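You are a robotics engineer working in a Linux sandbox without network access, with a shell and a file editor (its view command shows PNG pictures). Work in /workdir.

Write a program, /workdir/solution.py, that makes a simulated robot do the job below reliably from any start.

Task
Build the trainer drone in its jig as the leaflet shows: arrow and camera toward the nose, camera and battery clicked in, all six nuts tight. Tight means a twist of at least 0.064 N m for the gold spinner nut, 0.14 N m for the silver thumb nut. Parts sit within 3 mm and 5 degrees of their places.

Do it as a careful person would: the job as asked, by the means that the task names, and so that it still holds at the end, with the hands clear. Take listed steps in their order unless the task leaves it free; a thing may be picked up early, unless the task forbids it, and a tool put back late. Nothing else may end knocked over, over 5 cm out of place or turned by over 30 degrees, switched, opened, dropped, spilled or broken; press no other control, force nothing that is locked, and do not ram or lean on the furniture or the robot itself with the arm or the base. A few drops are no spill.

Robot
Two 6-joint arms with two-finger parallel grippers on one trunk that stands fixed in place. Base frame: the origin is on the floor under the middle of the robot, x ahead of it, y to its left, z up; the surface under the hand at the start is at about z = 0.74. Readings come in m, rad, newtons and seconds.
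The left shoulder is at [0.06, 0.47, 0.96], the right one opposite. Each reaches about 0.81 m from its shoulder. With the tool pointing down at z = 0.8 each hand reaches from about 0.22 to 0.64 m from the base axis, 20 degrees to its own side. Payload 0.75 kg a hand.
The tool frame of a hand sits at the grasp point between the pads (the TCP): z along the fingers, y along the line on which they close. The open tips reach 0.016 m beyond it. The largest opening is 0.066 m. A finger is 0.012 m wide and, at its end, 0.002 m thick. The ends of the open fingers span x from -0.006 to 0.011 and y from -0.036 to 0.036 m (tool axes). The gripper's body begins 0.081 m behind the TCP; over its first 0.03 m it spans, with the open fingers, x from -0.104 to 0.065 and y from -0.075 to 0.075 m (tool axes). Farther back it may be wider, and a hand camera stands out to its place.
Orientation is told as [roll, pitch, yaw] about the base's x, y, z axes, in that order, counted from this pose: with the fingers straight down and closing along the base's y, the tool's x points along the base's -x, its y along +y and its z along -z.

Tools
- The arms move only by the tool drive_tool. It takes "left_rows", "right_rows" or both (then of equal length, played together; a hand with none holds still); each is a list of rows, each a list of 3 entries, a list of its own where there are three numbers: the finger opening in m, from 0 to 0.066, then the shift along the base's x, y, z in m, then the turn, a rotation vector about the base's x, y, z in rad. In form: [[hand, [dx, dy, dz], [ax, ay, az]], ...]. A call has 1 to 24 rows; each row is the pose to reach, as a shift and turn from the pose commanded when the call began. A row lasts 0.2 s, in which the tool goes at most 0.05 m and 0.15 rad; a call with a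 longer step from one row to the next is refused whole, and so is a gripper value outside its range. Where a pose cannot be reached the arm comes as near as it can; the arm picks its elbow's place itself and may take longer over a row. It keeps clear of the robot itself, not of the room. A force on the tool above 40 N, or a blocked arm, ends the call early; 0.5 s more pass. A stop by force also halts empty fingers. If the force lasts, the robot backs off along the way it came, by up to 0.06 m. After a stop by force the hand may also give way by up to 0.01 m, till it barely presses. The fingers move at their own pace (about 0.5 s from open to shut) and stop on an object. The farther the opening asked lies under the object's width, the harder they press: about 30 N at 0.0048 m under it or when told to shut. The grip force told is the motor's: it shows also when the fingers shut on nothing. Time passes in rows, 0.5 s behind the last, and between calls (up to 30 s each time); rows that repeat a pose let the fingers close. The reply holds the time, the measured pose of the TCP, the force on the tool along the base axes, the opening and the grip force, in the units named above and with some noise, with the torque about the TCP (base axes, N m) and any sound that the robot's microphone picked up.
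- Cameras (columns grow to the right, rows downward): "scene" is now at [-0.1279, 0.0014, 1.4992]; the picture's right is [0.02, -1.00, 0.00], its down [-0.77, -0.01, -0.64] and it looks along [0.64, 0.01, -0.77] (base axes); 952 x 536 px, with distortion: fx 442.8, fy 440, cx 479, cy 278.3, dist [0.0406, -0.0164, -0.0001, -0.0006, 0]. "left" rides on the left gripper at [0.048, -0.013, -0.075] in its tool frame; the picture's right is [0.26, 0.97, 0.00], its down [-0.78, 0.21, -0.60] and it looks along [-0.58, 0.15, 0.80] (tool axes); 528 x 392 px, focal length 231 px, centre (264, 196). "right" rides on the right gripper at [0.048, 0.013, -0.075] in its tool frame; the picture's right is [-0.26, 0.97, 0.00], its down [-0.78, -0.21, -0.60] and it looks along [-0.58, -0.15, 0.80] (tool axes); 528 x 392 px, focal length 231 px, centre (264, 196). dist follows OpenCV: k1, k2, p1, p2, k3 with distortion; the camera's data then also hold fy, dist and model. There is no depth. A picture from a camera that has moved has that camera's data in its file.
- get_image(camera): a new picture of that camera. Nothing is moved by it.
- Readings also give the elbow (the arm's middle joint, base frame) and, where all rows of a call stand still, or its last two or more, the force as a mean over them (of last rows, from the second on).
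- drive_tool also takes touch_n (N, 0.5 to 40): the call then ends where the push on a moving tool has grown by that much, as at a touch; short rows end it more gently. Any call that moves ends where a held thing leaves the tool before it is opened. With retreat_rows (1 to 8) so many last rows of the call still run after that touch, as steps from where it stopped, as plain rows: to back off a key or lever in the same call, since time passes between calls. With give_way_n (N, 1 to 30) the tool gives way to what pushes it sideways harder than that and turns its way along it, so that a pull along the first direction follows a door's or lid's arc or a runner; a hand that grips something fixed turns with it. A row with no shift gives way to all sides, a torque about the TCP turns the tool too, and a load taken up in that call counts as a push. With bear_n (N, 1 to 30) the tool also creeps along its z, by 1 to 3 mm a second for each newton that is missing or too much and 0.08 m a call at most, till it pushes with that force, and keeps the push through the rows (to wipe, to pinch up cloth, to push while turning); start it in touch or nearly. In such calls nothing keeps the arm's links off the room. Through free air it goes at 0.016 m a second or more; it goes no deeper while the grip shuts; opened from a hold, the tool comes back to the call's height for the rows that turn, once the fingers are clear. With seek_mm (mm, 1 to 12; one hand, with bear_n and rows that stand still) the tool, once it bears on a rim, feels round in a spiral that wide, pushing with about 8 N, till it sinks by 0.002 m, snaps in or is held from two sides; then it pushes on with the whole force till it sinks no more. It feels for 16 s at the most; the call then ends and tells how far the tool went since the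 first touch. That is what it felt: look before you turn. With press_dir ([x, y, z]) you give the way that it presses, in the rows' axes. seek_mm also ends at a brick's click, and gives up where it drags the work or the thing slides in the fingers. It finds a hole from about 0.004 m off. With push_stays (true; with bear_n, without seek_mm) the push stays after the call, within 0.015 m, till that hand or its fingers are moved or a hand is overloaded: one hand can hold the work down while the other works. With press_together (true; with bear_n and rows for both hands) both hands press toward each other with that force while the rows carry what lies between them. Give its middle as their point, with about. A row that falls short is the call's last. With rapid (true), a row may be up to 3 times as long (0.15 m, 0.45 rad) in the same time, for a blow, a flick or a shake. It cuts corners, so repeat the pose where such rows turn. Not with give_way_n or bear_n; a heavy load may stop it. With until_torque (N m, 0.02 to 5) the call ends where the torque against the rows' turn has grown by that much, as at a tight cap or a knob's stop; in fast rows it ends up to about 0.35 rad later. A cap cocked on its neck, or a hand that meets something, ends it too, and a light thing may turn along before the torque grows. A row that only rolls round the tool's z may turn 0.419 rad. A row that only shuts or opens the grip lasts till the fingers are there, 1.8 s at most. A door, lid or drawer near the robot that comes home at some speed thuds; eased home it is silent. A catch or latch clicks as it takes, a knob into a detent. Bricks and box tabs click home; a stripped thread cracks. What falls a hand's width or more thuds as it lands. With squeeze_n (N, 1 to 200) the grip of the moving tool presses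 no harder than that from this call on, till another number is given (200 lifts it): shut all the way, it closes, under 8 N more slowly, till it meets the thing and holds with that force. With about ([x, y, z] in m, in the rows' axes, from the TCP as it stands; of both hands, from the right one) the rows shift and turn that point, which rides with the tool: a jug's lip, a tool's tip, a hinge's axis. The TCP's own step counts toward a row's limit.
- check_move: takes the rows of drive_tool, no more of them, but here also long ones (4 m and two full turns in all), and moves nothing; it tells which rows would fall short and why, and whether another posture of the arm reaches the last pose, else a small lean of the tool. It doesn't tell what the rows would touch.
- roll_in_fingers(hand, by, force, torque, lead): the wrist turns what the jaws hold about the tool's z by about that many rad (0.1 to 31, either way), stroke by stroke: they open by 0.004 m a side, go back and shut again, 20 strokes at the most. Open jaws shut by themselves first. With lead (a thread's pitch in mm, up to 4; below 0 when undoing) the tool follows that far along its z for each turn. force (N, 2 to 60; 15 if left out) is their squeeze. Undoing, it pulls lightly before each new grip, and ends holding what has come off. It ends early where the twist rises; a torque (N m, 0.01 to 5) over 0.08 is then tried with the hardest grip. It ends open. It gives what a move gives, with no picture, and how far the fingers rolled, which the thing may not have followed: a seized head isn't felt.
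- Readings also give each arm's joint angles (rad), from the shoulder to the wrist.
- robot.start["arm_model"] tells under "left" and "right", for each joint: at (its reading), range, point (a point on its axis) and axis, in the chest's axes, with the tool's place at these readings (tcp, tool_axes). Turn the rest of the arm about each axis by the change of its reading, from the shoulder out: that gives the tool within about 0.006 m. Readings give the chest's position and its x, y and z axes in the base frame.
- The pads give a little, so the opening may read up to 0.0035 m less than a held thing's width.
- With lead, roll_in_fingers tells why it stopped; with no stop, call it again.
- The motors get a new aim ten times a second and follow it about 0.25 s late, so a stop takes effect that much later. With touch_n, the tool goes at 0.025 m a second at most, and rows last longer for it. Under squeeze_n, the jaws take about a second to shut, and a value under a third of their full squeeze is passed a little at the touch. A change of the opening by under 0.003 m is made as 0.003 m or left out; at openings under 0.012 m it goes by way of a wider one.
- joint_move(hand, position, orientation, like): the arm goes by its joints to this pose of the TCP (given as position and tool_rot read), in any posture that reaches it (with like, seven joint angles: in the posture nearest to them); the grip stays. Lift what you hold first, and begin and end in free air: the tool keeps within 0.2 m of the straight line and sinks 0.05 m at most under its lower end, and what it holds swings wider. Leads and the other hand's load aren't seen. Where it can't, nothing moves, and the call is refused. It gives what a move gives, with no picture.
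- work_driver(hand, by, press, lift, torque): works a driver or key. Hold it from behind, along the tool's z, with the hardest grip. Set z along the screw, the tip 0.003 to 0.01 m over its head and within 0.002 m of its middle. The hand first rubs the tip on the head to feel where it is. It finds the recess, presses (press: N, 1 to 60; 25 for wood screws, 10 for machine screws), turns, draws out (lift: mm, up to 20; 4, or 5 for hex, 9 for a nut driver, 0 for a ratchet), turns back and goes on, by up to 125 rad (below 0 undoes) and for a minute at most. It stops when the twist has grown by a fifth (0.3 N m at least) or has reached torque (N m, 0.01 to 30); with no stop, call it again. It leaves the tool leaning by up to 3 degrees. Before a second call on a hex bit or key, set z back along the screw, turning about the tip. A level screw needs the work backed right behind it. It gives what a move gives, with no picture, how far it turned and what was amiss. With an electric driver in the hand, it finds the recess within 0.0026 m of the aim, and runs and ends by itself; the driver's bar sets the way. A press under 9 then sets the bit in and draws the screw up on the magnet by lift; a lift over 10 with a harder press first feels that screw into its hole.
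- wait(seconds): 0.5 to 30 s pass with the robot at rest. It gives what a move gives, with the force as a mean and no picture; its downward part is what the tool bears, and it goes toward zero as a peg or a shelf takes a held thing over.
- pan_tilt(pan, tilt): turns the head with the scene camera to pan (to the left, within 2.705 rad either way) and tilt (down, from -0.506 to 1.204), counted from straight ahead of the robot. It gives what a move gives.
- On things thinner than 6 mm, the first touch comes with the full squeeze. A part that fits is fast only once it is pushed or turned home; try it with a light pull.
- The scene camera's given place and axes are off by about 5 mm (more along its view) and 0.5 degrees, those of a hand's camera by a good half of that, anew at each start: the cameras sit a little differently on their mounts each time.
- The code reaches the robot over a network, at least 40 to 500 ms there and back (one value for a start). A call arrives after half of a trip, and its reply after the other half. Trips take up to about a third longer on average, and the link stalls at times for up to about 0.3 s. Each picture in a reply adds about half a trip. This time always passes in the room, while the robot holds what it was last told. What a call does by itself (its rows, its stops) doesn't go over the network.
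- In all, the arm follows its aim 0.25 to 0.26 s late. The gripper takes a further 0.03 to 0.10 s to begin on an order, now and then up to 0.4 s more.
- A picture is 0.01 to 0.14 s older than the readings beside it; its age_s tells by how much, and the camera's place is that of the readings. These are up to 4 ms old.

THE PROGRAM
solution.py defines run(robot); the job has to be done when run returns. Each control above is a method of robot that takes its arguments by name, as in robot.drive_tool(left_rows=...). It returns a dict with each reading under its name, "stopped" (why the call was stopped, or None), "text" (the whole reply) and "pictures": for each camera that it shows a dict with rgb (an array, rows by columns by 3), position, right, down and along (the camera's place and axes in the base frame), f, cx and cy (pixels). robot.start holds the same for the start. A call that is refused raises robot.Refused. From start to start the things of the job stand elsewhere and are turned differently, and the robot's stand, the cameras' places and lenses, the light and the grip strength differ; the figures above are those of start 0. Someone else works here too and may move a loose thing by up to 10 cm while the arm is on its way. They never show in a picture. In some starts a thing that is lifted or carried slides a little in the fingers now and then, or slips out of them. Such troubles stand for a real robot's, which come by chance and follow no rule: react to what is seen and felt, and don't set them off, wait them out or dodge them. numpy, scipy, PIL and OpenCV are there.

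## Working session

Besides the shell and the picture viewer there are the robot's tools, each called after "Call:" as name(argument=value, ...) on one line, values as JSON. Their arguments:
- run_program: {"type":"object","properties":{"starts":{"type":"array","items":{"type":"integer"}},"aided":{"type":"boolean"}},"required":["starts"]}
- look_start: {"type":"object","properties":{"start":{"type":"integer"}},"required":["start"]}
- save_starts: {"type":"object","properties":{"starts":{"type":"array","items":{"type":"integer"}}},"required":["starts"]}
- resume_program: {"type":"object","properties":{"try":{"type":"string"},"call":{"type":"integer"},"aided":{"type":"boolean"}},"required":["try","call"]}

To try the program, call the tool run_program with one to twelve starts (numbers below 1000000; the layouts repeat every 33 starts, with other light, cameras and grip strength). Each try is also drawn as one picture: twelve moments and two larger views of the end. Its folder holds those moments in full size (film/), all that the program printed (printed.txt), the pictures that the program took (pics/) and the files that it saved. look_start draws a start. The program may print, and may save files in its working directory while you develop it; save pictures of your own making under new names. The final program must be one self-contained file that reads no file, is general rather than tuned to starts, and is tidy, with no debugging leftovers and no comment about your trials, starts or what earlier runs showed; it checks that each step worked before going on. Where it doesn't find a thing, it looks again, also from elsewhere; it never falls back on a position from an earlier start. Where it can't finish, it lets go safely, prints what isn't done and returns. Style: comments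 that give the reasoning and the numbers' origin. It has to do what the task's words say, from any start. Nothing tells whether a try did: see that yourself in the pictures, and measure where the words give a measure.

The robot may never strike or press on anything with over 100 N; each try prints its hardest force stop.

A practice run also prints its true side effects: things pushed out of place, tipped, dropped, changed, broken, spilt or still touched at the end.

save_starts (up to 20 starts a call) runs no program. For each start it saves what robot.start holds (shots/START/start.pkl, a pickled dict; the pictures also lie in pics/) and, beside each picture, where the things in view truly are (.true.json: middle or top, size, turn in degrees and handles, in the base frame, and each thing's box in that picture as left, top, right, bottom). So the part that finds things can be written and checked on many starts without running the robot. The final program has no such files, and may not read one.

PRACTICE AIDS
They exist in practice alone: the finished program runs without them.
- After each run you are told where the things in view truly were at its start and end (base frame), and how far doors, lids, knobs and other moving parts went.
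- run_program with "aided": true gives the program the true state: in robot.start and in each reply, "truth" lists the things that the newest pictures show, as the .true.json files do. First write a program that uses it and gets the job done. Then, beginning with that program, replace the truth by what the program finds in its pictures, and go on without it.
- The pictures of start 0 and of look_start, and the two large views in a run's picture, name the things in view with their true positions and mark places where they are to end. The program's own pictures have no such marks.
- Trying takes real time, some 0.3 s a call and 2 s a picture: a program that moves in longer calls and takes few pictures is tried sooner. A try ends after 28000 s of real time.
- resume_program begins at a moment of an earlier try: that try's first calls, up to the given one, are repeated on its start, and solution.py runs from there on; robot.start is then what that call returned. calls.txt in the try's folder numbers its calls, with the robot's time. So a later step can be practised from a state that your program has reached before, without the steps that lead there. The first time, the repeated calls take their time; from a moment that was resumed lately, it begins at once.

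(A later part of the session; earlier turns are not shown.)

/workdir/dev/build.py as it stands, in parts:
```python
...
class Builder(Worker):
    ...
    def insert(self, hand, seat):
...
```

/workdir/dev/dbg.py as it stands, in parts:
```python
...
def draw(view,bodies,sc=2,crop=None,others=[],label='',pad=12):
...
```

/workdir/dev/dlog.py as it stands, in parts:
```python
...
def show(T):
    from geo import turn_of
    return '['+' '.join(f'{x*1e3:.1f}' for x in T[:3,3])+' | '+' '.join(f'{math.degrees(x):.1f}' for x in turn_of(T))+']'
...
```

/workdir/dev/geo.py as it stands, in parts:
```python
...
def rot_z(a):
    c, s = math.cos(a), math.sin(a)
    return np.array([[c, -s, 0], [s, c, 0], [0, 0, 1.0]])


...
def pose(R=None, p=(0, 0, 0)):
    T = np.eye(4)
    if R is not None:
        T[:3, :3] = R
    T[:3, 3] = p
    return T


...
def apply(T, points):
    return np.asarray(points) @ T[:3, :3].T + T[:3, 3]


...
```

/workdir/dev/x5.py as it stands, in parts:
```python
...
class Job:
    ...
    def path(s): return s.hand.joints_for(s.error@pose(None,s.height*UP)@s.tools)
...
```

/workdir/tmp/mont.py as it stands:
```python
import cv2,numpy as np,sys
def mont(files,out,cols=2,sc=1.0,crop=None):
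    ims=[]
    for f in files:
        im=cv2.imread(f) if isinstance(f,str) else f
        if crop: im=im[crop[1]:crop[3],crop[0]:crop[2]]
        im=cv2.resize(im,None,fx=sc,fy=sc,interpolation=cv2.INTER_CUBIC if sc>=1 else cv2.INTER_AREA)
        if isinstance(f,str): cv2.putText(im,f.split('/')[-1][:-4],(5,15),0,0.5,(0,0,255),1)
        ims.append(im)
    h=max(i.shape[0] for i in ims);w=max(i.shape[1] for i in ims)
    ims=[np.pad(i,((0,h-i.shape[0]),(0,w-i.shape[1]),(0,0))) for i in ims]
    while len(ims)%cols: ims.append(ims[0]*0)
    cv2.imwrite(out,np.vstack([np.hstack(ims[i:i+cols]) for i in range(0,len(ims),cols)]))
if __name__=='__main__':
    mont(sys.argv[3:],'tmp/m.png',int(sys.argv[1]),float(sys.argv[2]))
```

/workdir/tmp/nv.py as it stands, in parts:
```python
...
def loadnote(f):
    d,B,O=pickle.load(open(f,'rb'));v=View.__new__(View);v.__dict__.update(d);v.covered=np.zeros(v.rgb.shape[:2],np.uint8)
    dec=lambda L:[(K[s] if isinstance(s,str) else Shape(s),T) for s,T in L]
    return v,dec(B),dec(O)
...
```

View /workdir/start0/pics/000_scene.png

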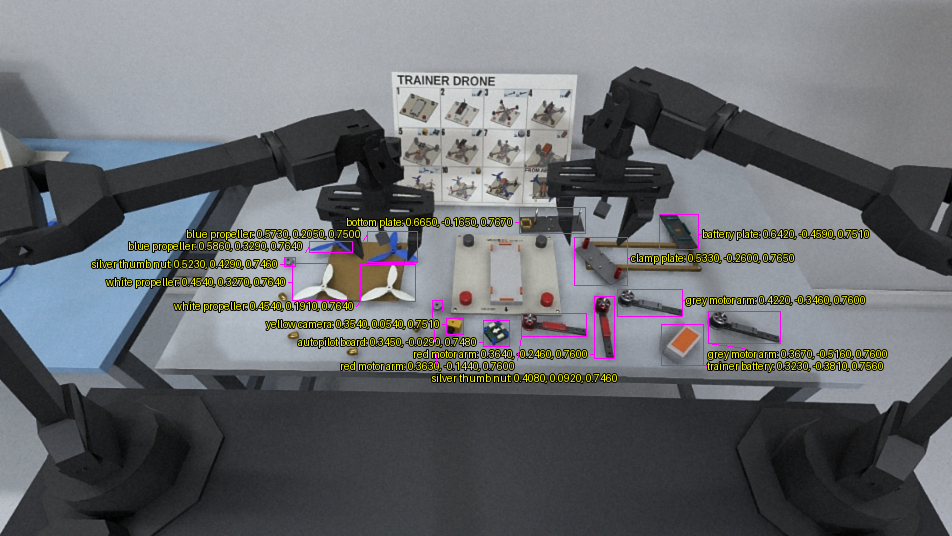

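```bash
cd /workdir; grep -h "flat\|inspect" runs/032_start0/out.txt | cut -c1-150 | head -32; ls runs/032_start0/notes | head -20; cat dev/dbg.py; cat dev/pm.py | head -40
```

```text
 646 inspect white propeller [-0.3 0.8 1.9 | 2.7 2.9 -0.7] 0.81 foot 18.86 tilt 0.93
 646    flat 0.81 foot 18.85
 670 inspect white propeller [0.1 0.5 -0.3 | -1.2 -0.4 -0.1] 0.83 foot 0.07 tilt 0.10
 670    flat 0.83 foot 0.09
 692 inspect white propeller [-0.2 0.6 -0.7 | -0.5 0.6 -0.3] 0.83 foot -0.52 tilt 1.03
 692    flat 0.83 foot -0.49
 717 inspect white propeller [-0.0 -0.1 0.1 | -1.1 -0.3 0.0] 0.84 foot 0.44 tilt 0.86
 717    flat 0.83 foot 0.41
 743 inspect white propeller [0.2 0.5 0.3 | -0.7 -0.2 -0.1] 0.84 foot 0.32 tilt 0.72
 743    flat 0.83 foot 0.29
 769 inspect white propeller [0.2 0.3 -0.2 | -0.9 -0.3 -0.1] 0.83 foot -0.02 tilt 0.60
 769    flat 0.83 foot -0.02
 792 inspect white propeller [-0.1 0.3 -0.7 | -1.2 -0.1 -0.0] 0.84 foot -0.06 tilt 0.66
 792    flat 0.84 foot -0.04
 817 inspect white propeller [0.1 0.4 -0.2 | -0.3 -0.1 0.0] 0.83 foot 0.46 tilt 1.06
 817    flat 0.83 foot 0.49
 843 inspect white propeller [0.0 0.1 0.4 | -0.2 0.4 120.0] 0.83 foot 0.41 tilt 1.14
 843    flat 0.83 foot 0.44
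 868 inspect white propeller [0.0 0.2 -0.8 | -0.5 -0.0 -0.0] 0.83 foot -0.10 tilt 0.81
 868    flat 0.83 foot 0.01
 891 inspect white propeller [0.0 0.2 0.1 | -0.9 0.2 0.1] 0.82 foot 0.34 tilt 0.83
 891    flat 0.82 foot 0.32
 916 inspect white propeller [-0.1 0.4 0.4 | -0.6 0.5 0.1] 0.83 foot 0.52 tilt 0.83
 916    flat 0.84 foot 0.51
 938 inspect white propeller [-0.2 0.3 0.4 | -0.0 0.4 0.1] 0.83 foot 0.29 tilt 0.86
 938    flat 0.83 foot 0.22
 962 inspect white propeller [-0.1 0.5 0.1 | -0.1 0.1 120.0] 0.83 foot 0.40 tilt 0.48
 962    flat 0.83 foot 0.38
 987 inspect white propeller [-0.1 0.5 0.5 | -0.9 0.0 0.1] 0.83 foot 0.72 tilt 0.67
 987    flat 0.82 foot 0.77
0646_0001_inspect-white-propeller.pkl
0646_0002_inspect-white-propeller.pkl
0652_0003_held.pkl
0654_0004_held.pkl
0656_0005_held.pkl
0659_0006_held.pkl
0670_0007_inspect-white-propeller.pkl
0670_0008_inspect-white-propeller.pkl
0676_0009_held.pkl
0678_0010_held.pkl
0680_0011_held.pkl
0692_0012_inspect-white-propeller.pkl
0692_0013_inspect-white-propeller.pkl
0699_0014_held.pkl
0701_0015_held.pkl
0703_0016_held.pkl
0706_0017_held.pkl
0717_0018_inspect-white-propeller.pkl
0717_0019_inspect-white-propeller.pkl
0724_0020_held.pkl
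from view import *
import pickle,sys,glob
sys.path.insert(0,'/workdir/tmp')
from mont import mont
np.set_printoptions(precision=4,suppress=True,linewidth=200)
def draw(view,bodies,sc=2,crop=None,others=[],label='',pad=12):
    im=np.clip(view.image[...,::-1]*165,0,255).astype(np.uint8)
    O=[Outline(view,s,T,[b for b in bodies if b[1] is not T]+others,1500) for s,T in bodies]
    if isinstance(crop,str):
        uv=np.vstack([o.uv for o in O]+[np.zeros((0,2))])
        crop=None if len(uv)==0 else np.r_[np.maximum(uv.min(0)-pad,0),np.minimum(uv.max(0)+pad,view.size)].astype(int)
    if crop is None: crop=(0,0,*view.size)
    if sc>20: sc=sc/max(crop[2]-crop[0],crop[3]-crop[1])
    im=cv2.resize(im[crop[1]:crop[3],crop[0]:crop[2]],None,fx=sc,fy=sc,interpolation=cv2.INTER_CUBIC)
    for o,col in zip(O,[(0,255,0),(255,0,255),(255,255,0),(0,255,255)]*9):
        for u in o.uv:
            u=np.rint((u-crop[:2]+0.5)*sc-0.5).astype(int)
            if 0<=u[0]<im.shape[1] and 0<=u[1]<im.shape[0]: im[u[1],u[0]]=col; im[u[1],u[0]-1]=col if sc>3 else im[u[1],u[0]-1]
    cv2.putText(im,str(label),(3,12),0,0.4,(0,0,255),1)
    return im
def loadpics(run):
    return [l for l in pickle.load(open(glob.glob(f'/workdir/runs/{run}*')[0]+'/log.pkl','rb')) if l[1].startswith('pic')]
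def finger_cover(L,h):
    a=np.max([l[2]['rgb'].max(2) for l in L if l[0]==h],0);m=(np.percentile([l[2]['rgb'].max(2) for l in L if l[0]==h],80,axis=0)<75).astype(np.uint8)
    m=cv2.morphologyEx(m,cv2.MORPH_CLOSE,np.ones((9,9)));return cv2.dilate(m,np.ones((7,7)))
def align(v,S,T,others=[],rng=24,st=6,top=6,sd=[.01,.01,.01,.08,.08,.08],rolls=(-0.05,0,0.05)):
    """coarse: turn about the camera to maximise paint likeness"""
    o=Outline(v,S,T,others,400);P=apply(T,o.points);res=[]
    for r in rolls:
      for du in range(-rng,rng+1,st):
        for dv in range(-rng,rng+1,st):
            R=rot(v.T[:3,:3]@[dv/v.f,du/v.f,r]);uv=v.pixels((P-v.eye)@R.T+v.eye)
            c=v.colours(np.stack([uv-2*o.across,uv+2*o.across]));k=(o.paints!=UNKNOWN)
            w=1+3*(SCATTER[o.paints]>0.2)+2*(LIGHT[o.paints]<0.5)
            res.append(((likeness(c,o.paints)*w*k).sum(),turned(T,R,v.eye)))
    res.sort(key=lambda x:-x[0])
    out=[fit([v],S,t,others,sd,(8,5,3,2)) for _,t in res[:top]]
    return max(out,key=lambda x:x[1])
def bundle(build,p,free,views,Ts,iters=6,reach=(4,3,2,2,2,2),prior=3.0,others=None,ties=None):
    p=dict(p);p0=dict(p);Ts=list(Ts);n=len(free)
    for it in range(iters):
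        S=Shape(build(p));D=[Shape(build({**p,k:p[k]+0.01})) for k in free]
        H=np.eye(n)/prior**2;g=np.array([p0[k]-p[k] for k in free])/prior**2;keep=[];rs=[]
        for i,(v,T) in enumerate(zip(views,Ts)):
            o=Outline(v,S,T,others[i] if others else [],600);r=reach[min(it,len(reach)-1)];o.search(r)
            P=apply(T,o.points);sp=max(0.6,0.35*r);gap,tr=o.pull(P,sp);c=apply(T,S.middle);J=o.jacobian(P,c)
            Jp=np.array([((((d.a+0)[o.edge]*(1-o.share[:,None])+d.b[o.edge]*o.share[:,None])-o.points)@T[:3,:3].T*J[:,:3]).sum(1)/0.01 for d in D]).T
            w=tr*o.weight*min(1,o.step/6)/(0.7*sp)**2
            A=J.T@(J*w[:,None])+np.diag([1e4]*3+[1e2]*3);B=J.T@(Jp*w[:,None]);a=J.T@(gap*w)
            if ties is not None:
                Tm=ties if np.ndim(ties) else pose(rot_z(np.median([yaw_of(t@inv(Ts[0])) for t in Ts])+yaw_of(Ts[0])),[*np.median([t[:2,3] for t in Ts],0),ties]);K=np.diag(1/np.array([.0004]*3+[.004,.004,.004])**2);A=A+K;a=a+K@np.r_[apply(Tm,S.middle)-c,turn_of(Tm@inv(T))]
            Ai=np.linalg.inv(A)
            H+=Jp.T@(Jp*w[:,None])-B.T@Ai@B;g+=Jp.T@(gap*w)-B.T@Ai@a;keep.append((Ai,B,a,c));rs.append((tr@o.weight/o.weight.sum(),np.sqrt((gap**2*w).sum()/w.sum())))
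        d=np.linalg.solve(H,g)
        for k,x in zip(free,d): p[k]+=x
        for i,(Ai,B,a,c) in enumerate(keep):
            e=Ai@(a-B@d);Ts[i]=shifted(turned(Ts[i],rot(e[3:]),c),e[:3])
        S=Shape(build(p))
        if ties is None: Ts=[fit([v],S,T,others[i] if others else [],[.01]*3+[.1]*3,(2,))[0] for i,(v,T) in enumerate(zip(views,Ts))]
    sd=np.sqrt(np.diag(np.linalg.inv(H)))
    print(' '.join(f'{k}={p[k]:.2f}({s:.2f})' for k,s in zip(free,sd)));print('match',np.round(np.array(rs)[:,0],2),'rms',np.mean(rs,0)[1].round(2))
    return p,Ts
# parametric models for measurement
from view import *
def jig(p):
    h=p['H'];b=p['b']
    S=[box(-p['ax'],p['ax2'],-p['ay'],p['ay'],0,b,BEIGE),box(-p['px0'],p['px1'],-p['py'],p['py'],b,h,GREY)]
    for sx in(-1,1):
        for sy in(-1,1): S.append(rod(sx*p['m'],sy*p['m'],b,p['ph'],p['pr'],RED if sx<0 else SLATE))
    w=lambda i,half,mid=0:[wall(i,i+p['tw'],half,h,h+p['th'],p['tb'],ORANGE,mid)]
    S+=w(p['t1'],p['te'])+spun(w(p['t0'],p['te']),180)
    for x in(-p['tx0'],p['tx1']): S+=spun(w(p['ty'],p['ts'],-x),90)+spun(w(p['ty'],p['ts'],x),-90)
    return S
JIG=dict(ax=110,ax2=110,ay=110,b=8,H=22,px0=92,px1=72,py=33,m=80,ph=22,pr=12,tw=3.5,th=4,tb=1.5,t1=66,t0=86,te=13,ts=8,tx0=65,tx1=58,ty=28.5)
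def disc(x,y,z,r,paint): return rod(x,y,z,z+0.02,r,paint)
def bottom(p):
    t=p['t'];S=[box(-p['x0'],64,-p['w'],p['w'],0,t,CARBON)]
    for s in(-1,1): S+=[rod(s*p['sx']+p['o'],0,t,p['sh'],p['sr'],STEEL,sides=12)]
    for a in(45,135,225,315):
        for r in(p['r1'],p['r2']): S+=moved(spun([rod(r,0,t,p['ph'],p['pr'],STEEL,sides=12),rod(r,0,p['ph'],p['ph2'],p['pr'],STEEL,p['pr2'],12)],a),pose(None,[p['o']*MM,0,0]))
    W=[]
    for a in(0,180): W+=spun([wall(p['cx'],p['cx']+p['tw'],p['cl'],t,p['ch'],p['tb'],YELLOW)],a)+spun([wall(p['cy'],p['cy']+p['tw'],p['cs'],t,p['ch'],p['tb'],YELLOW)],a+90)
    return S+moved(W,pose(None,[-p['c']*MM,0,0]))
BOTTOM=dict(t=2.5,x0=88,w=28,sx=52,o=0,sh=54,sr=2.5,r1=17,r2=31.5,ph=6,ph2=8,pr=2,pr2=1,cx=8.5,cy=11.5,tw=3,cl=11,cs=8.5,ch=8,tb=1.5,c=75)
def clamp(p):
    t=p['t'];S=[box(-61,61,-p['w'],p['w'],0,t,CLAMP)]
    for s in(-1,1):
        S+=[rod(s*p['sx'],0,t,p['h'],p['r'],RED),disc(s*p['sx'],0,p['h'],p['hr'],BLACK)]
        for u in(-1,1): S.append(rod(s*p['px'],u*p['px'],t,p['ph'],p['pr'],STEEL,sides=8))
    return S
CLAMPP=dict(t=2,w=24,sx=52,h=31,r=5.5,hr=2.9,px=15.25,ph=10,pr=1.4)
def bplate(p):
    t=p['t'];S=[box(-63,63,-p['w'],p['w'],0,t,CARBON),box(-p['lx'],p['lx'],-p['ly'],p['ly'],t,t+p['lz'],YELLOW)]
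    for a in(0,180): S+=spun([disc(p['sx'],0,t,p['hr'],UNKNOWN),wall(p['cx'],p['cx']+p['tw'],p['cl'],t,p['ch'],p['tb'],TEAL)],a)+spun([wall(p['cy'],p['cy']+p['tw'],p['cs'],t,p['ch'],p['tb'],TEAL)],a+90)
    return S
BPLATE=dict(t=2,w=22,lx=4,ly=6,lz=0.3,sx=52,hr=3,cx=36.5,cy=18,tw=3.5,cl=14,cs=20,ch=10,tb=1.5)
def arm(p,col=RED):
    t=p['t'];m=p['m'];S=[box(p['x0'],m-8,-p['w'],p['w'],0,t,CARBON),disc(17.5,0,t,p['hr'],BLACK),disc(p['r2'],0,t,p['hr'],BLACK),
      box(p['e0'],p['e1'],-p['ew'],p['ew'],p['ez'],p['eh'],col),rod(m,0,0,t,p['padr'],CARBON),rod(m,0,t,p['z1'],p['ra'],col),rod(m,0,p['z1'],p['z2'],p['rb'],BLACK),rod(m,0,p['z2'],p['z3'],p['rc'],col),
      disc(m,0,p['z3'],p['ri'],UNKNOWN),rod(m,0,p['z3'],p['z3']+0.5,p['rh'],SILVER),rod(m,0,p['z3'],p['z4'],p['sr'],STEEL,sides=12)]
    return S
ARM=dict(t=5,m=123,x0=11,w=7,hr=2.3,r2=31.5,e0=52,e1=97,ew=7,ez=4,eh=10,padr=15,z1=8,ra=14,z2=20,rb=13.5,z3=23,rc=14,ri=11.5,rh=5,z4=40,sr=2.5)
```

```bash
cd /workdir; cat > tmp/t31.py <<'E'
import sys;sys.path.insert(0,'/workdir/dev');sys.path.insert(0,'/workdir/tmp')
from nv import *;from hand import PAD;from dlog import show;import time
ims=[]
for f in sorted(glob.glob('runs/032*/notes/*held*')):
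    v,B,O=loadnote(f);S,T0=B[0];t=time.time()
    sd=np.array([2*MM,.5*MM,2*MM,.08,.08,.1])
    fits=[fit([v],S,T0@pose(rot_z(a)),O,sd,(8,5,3,2),200,pivot=np.array([0,0,.005]))[:2] for a in (0,-.12,.12,-.24,.24)]
    T,m=max(fits,key=lambda x:x[1])
    print(f[-18:-9],show(inv(T0)@T),[round(x[1],2) for x in fits],'hub',(apply(T,(0,0,.007))*1e3).round(1),round(time.time()-t,2))
    if len(ims)<12 and int(f[-13:-9])in(5,6,10,16,17,22,29,35,54,60,80,86): ims.append(draw(v,[(S,T)],1,None,O,f[-18:-9]))
mont(ims,'tmp/m.png',4)
E
python tmp/t31.py
```

```text
0652_0003 [0.1 -0.3 0.0 | 6.0 7.2 -0.5] [np.float64(0.8), np.float64(0.81), np.float64(0.36), np.float64(0.2), np.float64(0.18)] hub [ 0.2  1.3 12.3] 0.09
0654_0004 [-0.5 -0.0 -0.5 | 6.3 7.2 -2.1] [np.float64(0.79), np.float64(0.79), np.float64(0.22), np.float64(0.3), np.float64(0.17)] hub [-0.3 -0.1 11.6] 0.12
0656_0005 [-0.5 -0.1 -0.4 | 6.1 6.6 -2.3] [np.float64(0.77), np.float64(0.78), np.float64(0.16), np.float64(0.25), np.float64(0.19)] hub [-0.2 -0.2 11.5] 0.12
0659_0006 [-0.5 -0.1 -0.1 | 5.5 6.9 -2.5] [np.float64(0.78), np.float64(0.78), np.float64(0.22), np.float64(0.21), np.float64(0.2)] hub [-0.  -0.2 11.3] 0.14
0676_0009 [0.0 0.9 -0.1 | -1.1 3.0 -2.9] [np.float64(0.16), np.float64(0.2), np.float64(0.14), np.float64(0.18), np.float64(0.16)] hub [ 5.3 -1.  13.1] 0.15
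0678_0010 [0.1 -0.3 0.8 | -0.8 3.0 -3.1] [np.float64(0.16), np.float64(0.18), np.float64(0.18), np.float64(0.14), np.float64(0.17)] hub [ 5.7 -0.9 10.4] 0.14
0680_0011 [0.5 1.3 1.1 | -0.0 2.5 -10.9] [np.float64(0.13), np.float64(0.15), np.float64(0.13), np.float64(0.15), np.float64(0.13)] hub [ 4.3 -1.3 11. ] 0.15
0699_0014 [0.2 -0.7 0.9 | 2.1 4.6 0.0] [np.float64(0.75), np.float64(0.75), np.float64(0.3), np.float64(0.23), np.float64(0.2)] hub [-0.   1.5 12.2] 0.14
0701_0015 [-1.9 -2.0 0.2 | -0.2 0.4 -0.4] [np.float64(0.79), np.float64(0.28), np.float64(0.79), np.float64(0.26), np.float64(0.21)] hub [-1.1 -0.3 12.1] 0.13
0703_0016 [-1.9 -2.1 0.4 | -0.2 0.6 -0.4] [np.float64(0.79), np.float64(0.24), np.float64(0.79), np.float64(0.24), np.float64(0.19)] hub [-1.  -0.3 12. ] 0.08
0706_0017 [-1.9 -2.0 0.2 | 0.1 0.5 -0.6] [np.float64(0.78), np.float64(0.25), np.float64(0.8), np.float64(0.23), np.float64(0.15)] hub [-1.1 -0.3 12.1] 0.12
0724_0020 [0.1 0.5 1.0 | 0.3 4.3 -0.7] [np.float64(0.62), np.float64(0.62), np.float64(0.25), np.float64(0.2), np.float64(0.23)] hub [ 7.  -2.2 12.9] 0.16
0726_0021 [-1.4 -0.4 0.6 | -0.3 0.8 -1.0] [np.float64(0.6), np.float64(0.49), np.float64(0.22), np.float64(0.16), np.float64(0.19)] hub [ 7.9 -0.2 12.8] 0.17
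0728_0022 [-1.4 -0.6 0.7 | -0.1 0.4 -1.3] [np.float64(0.67), np.float64(0.53), np.float64(0.22), np.float64(0.16), np.float64(0.16)] hub [ 8.  -0.2 12.6] 0.15
0731_0023 [-1.4 -0.6 0.7 | -0.4 0.5 -1.3] [np.float64(0.67), np.float64(0.59), np.float64(0.24), np.float64(0.25), np.float64(0.15)] hub [ 8.  -0.2 12.6] 0.18
0751_0026 [-0.9 0.2 -0.1 | 2.1 -7.2 -3.4] [np.float64(0.75), np.float64(0.74), np.float64(0.56), np.float64(0.27), np.float64(0.2)] hub [-0.6 -0.4 14.7] 0.14
0753_0027 [-1.8 -0.0 0.4 | 2.0 -4.0 -8.4] [np.float64(0.77), np.float64(0.76), np.float64(0.19), np.float64(0.31), np.float64(0.17)] hub [-0.2 -0.2 14.2] 0.13
0755_0028 [-1.9 -0.2 0.9 | 1.5 -3.9 -8.5] [np.float64(0.74), np.float64(0.73), np.float64(0.21), np.float64(0.74), np.float64(0.19)] hub [ 0.  -0.3 13.7] 0.09
0758_0029 [-1.9 -0.1 0.8 | 1.8 -3.7 -8.6] [np.float64(0.75), np.float64(0.75), np.float64(0.17), np.float64(0.76), np.float64(0.18)] hub [-0.  -0.3 13.9] 0.1
0776_0032 [0.5 1.4 0.9 | 2.5 -0.3 -0.0] [np.float64(0.7), np.float64(0.32), np.float64(0.64), np.float64(0.2), np.float64(0.2)] hub [ 4.7 -3.4 16.6] 0.14
0778_0033 [-2.5 1.1 0.8 | 0.0 0.5 0.3] [np.float64(0.68), np.float64(0.44), np.float64(0.41), np.float64(0.27), np.float64(0.17)] hub [ 4.1 -0.6 17.1] 0.15
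0780_0034 [-0.8 -0.5 -0.6 | -2.6 4.9 -1.6] [np.float64(0.15), np.float64(0.2), np.float64(0.18), np.float64(0.18), np.float64(0.16)] hub [ 6.6 -2.2 17.1] 0.15
0798_0037 [1.6 -1.0 1.0 | 1.7 -3.0 -1.8] [np.float64(0.65), np.float64(0.29), np.float64(0.54), np.float64(0.22), np.float64(0.19)] hub [ 7.7 -1.2 10.7] 0.15
0800_0038 [1.3 -3.1 0.8 | 0.8 -4.2 -1.8] [np.float64(0.65), np.float64(0.2), np.float64(0.64), np.float64(0.22), np.float64(0.24)] hub [ 8.4 -0.4  8.7] 0.14
0802_0039 [1.6 -3.3 1.2 | 1.2 -4.2 -2.1] [np.float64(0.64), np.float64(0.19), np.float64(0.65), np.float64(0.28), np.float64(0.21)] hub [ 8.5 -0.6  8.2] 0.16
0805_0040 [1.4 -3.0 0.9 | 1.0 -4.0 -2.1] [np.float64(0.67), np.float64(0.2), np.float64(0.67), np.float64(0.2), np.float64(0.26)] hub [ 8.3 -0.6  8.6] 0.15
0824_0043 [0.5 0.4 1.2 | 1.9 -2.0 3.5] [np.float64(0.44), np.float64(0.26), np.float64(0.44), np.float64(0.19), np.float64(0.29)] hub [ 6.7 -1.8 14.1] 0.15
0826_0044 [-1.9 -0.1 1.2 | 1.4 -3.0 -3.0] [np.float64(0.61), np.float64(0.34), np.float64(0.34), np.float64(0.23), np.float64(0.17)] hub [ 6.  -0.6 14.3] 0.1
0828_0045 [-1.8 0.6 0.9 | 0.9 -2.2 -2.0] [np.float64(0.66), np.float64(0.27), np.float64(0.34), np.float64(0.24), np.float64(0.2)] hub [ 5.8 -1.1 14.8] 0.14
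0831_0046 [-1.9 0.4 0.9 | 1.0 -2.5 -2.3] [np.float64(0.66), np.float64(0.34), np.float64(0.42), np.float64(0.17), np.float64(0.17)] hub [ 5.9 -0.9 14.8] 0.14
0850_0049 [3.3 -1.5 4.1 | 0.8 -1.9 9.9] [np.float64(0.37), np.float64(0.22), np.float64(0.25), np.float64(0.2), np.float64(0.4)] hub [10.7  0.5  9. ] 0.15
0852_0050 [2.9 0.0 3.7 | 2.1 -0.1 9.1] [np.float64(0.35), np.float64(0.16), np.float64(0.26), np.float64(0.15), np.float64(0.44)] hub [10.6  0.1  9.5] 0.16
0854_0051 [2.5 -2.7 4.1 | 3.0 -1.5 9.2] [np.float64(0.36), np.float64(0.21), np.float64(0.36), np.float64(0.2), np.float64(0.38)] hub [12.1  2.   7.9] 0.14
0857_0052 [4.1 -1.4 4.4 | 1.4 1.2 12.4] [np.float64(0.27), np.float64(0.19), np.float64(0.38), np.float64(0.14), np.float64(0.41)] hub [11.6 -0.4  8. ] 0.15
0875_0055 [3.1 2.2 0.7 | 0.2 0.2 0.3] [np.float64(0.75), np.float64(0.21), np.float64(0.62), np.float64(0.22), np.float64(0.19)] hub [11.5  1.7 21. ] 0.14
0877_0056 [3.2 2.1 0.8 | -0.1 0.1 0.3] [np.float64(0.72), np.float64(0.21), np.float64(0.42), np.float64(0.18), np.float64(0.19)] hub [ 9.7  4.  14.5] 0.14
0879_0057 [0.6 -0.2 2.3 | -4.9 1.8 17.4] [np.float64(0.11), np.float64(0.13), np.float64(0.15), np.float64(0.13), np.float64(0.2)] hub [10.6  6.2 12.1] 0.14
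0898_0060 [0.3 0.2 0.6 | 3.6 -6.2 0.1] [np.float64(0.78), np.float64(0.78), np.float64(0.78), np.float64(0.25), np.float64(0.21)] hub [-0.5 -0.1 13.9] 0.08
0900_0061 [-1.1 0.1 1.1 | 1.4 -3.5 -8.3] [np.float64(0.76), np.float64(0.79), np.float64(0.22), np.float64(0.65), np.float64(0.17)] hub [ 0.2 -0.4 13.7] 0.12
0902_0062 [-1.3 0.2 1.0 | 0.7 -1.7 -8.3] [np.float64(0.77), np.float64(0.78), np.float64(0.19), np.float64(0.76), np.float64(0.19)] hub [ 0.3 -0.2 13.8] 0.12
0905_0063 [-1.3 0.2 1.1 | 0.5 -1.6 -8.4] [np.float64(0.74), np.float64(0.79), np.float64(0.19), np.float64(0.79), np.float64(0.16)] hub [ 0.3 -0.3 13.7] 0.13
0923_0066 [-0.7 -0.3 0.9 | 3.2 -3.4 -0.3] [np.float64(0.79), np.float64(0.78), np.float64(0.79), np.float64(0.23), np.float64(0.18)] hub [ 1.1  0.6 14.4] 0.14
0925_0067 [-3.8 -2.0 0.9 | 2.2 -3.1 -2.6] [np.float64(0.81), np.float64(0.21), np.float64(0.78), np.float64(0.12), np.float64(0.2)] hub [-0.6 -2.4 14.7] 0.13
0927_0068 [-0.5 -4.6 -3.3 | -7.2 6.6 2.0] [np.float64(0.23), np.float64(0.26), np.float64(0.34), np.float64(0.24), np.float64(0.26)] hub [-4.7  1.3 17.7] 0.14
0944_0071 [0.2 -0.4 0.3 | 1.2 -0.2 -0.1] [np.float64(0.77), np.float64(0.68), np.float64(0.77), np.float64(0.22), np.float64(0.19)] hub [-1.3  0.2 11.1] 0.15
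0946_0072 [0.5 -1.8 0.4 | 0.6 -1.1 -4.6] [np.float64(0.8), np.float64(0.79), np.float64(0.19), np.float64(0.25), np.float64(0.17)] hub [-2.5 -0.1 10.2] 0.13
0948_0073 [0.3 -1.8 0.8 | -0.1 -0.3 -4.7] [np.float64(0.79), np.float64(0.79), np.float64(0.19), np.float64(0.21), np.float64(0.18)] hub [-2.3 -0.1  9.9] 0.12
0951_0074 [0.3 -1.8 1.0 | -0.6 -0.7 -4.6] [np.float64(0.78), np.float64(0.78), np.float64(0.21), np.float64(0.25), np.float64(0.21)] hub [-2.1 -0.1  9.7] 0.12
0969_0077 [2.1 -2.5 1.4 | -0.3 -0.2 -0.7] [np.float64(0.61), np.float64(0.31), np.float64(0.41), np.float64(0.29), np.float64(0.24)] hub [ 7.5 -0.8 10.1] 0.15
0971_0078 [2.0 -2.6 1.9 | -0.6 -0.6 -9.0] [np.float64(0.38), np.float64(0.63), np.float64(0.19), np.float64(0.36), np.float64(0.18)] hub [ 8.8 -0.5  8.9] 0.14
0973_0079 [2.1 -2.9 2.1 | -0.6 -0.7 -9.1] [np.float64(0.36), np.float64(0.66), np.float64(0.22), np.float64(0.4), np.float64(0.2)] hub [ 8.9 -0.5  8.6] 0.16
0976_0080 [1.9 -2.5 2.0 | -0.5 -0.7 -9.2] [np.float64(0.35), np.float64(0.64), np.float64(0.21), np.float64(0.39), np.float64(0.21)] hub [ 8.7 -0.4  9. ] 0.16
0994_0083 [-1.1 1.2 1.7 | 1.9 3.1 0.7] [np.float64(0.77), np.float64(0.28), np.float64(0.77), np.float64(0.18), np.float64(0.18)] hub [ 7.2 -0.5 13.3] 0.17
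0996_0084 [1.2 2.8 1.5 | -1.9 1.8 -8.4] [np.float64(0.27), np.float64(0.7), np.float64(0.15), np.float64(0.34), np.float64(0.12)] hub [ 9.5 -0.5 11.4] 0.17
0998_0085 [1.2 2.9 1.5 | -1.7 1.7 -8.4] [np.float64(0.28), np.float64(0.75), np.float64(0.16), np.float64(0.39), np.float64(0.16)] hub [ 9.5 -0.6 11.3] 0.12
1001_0086 [1.2 2.9 1.5 | -1.7 1.7 -8.5] [np.float64(0.28), np.float64(0.77), np.float64(0.16), np.float64(0.37), np.float64(0.14)] hub [ 9.5 -0.6 11.3] 0.15
```

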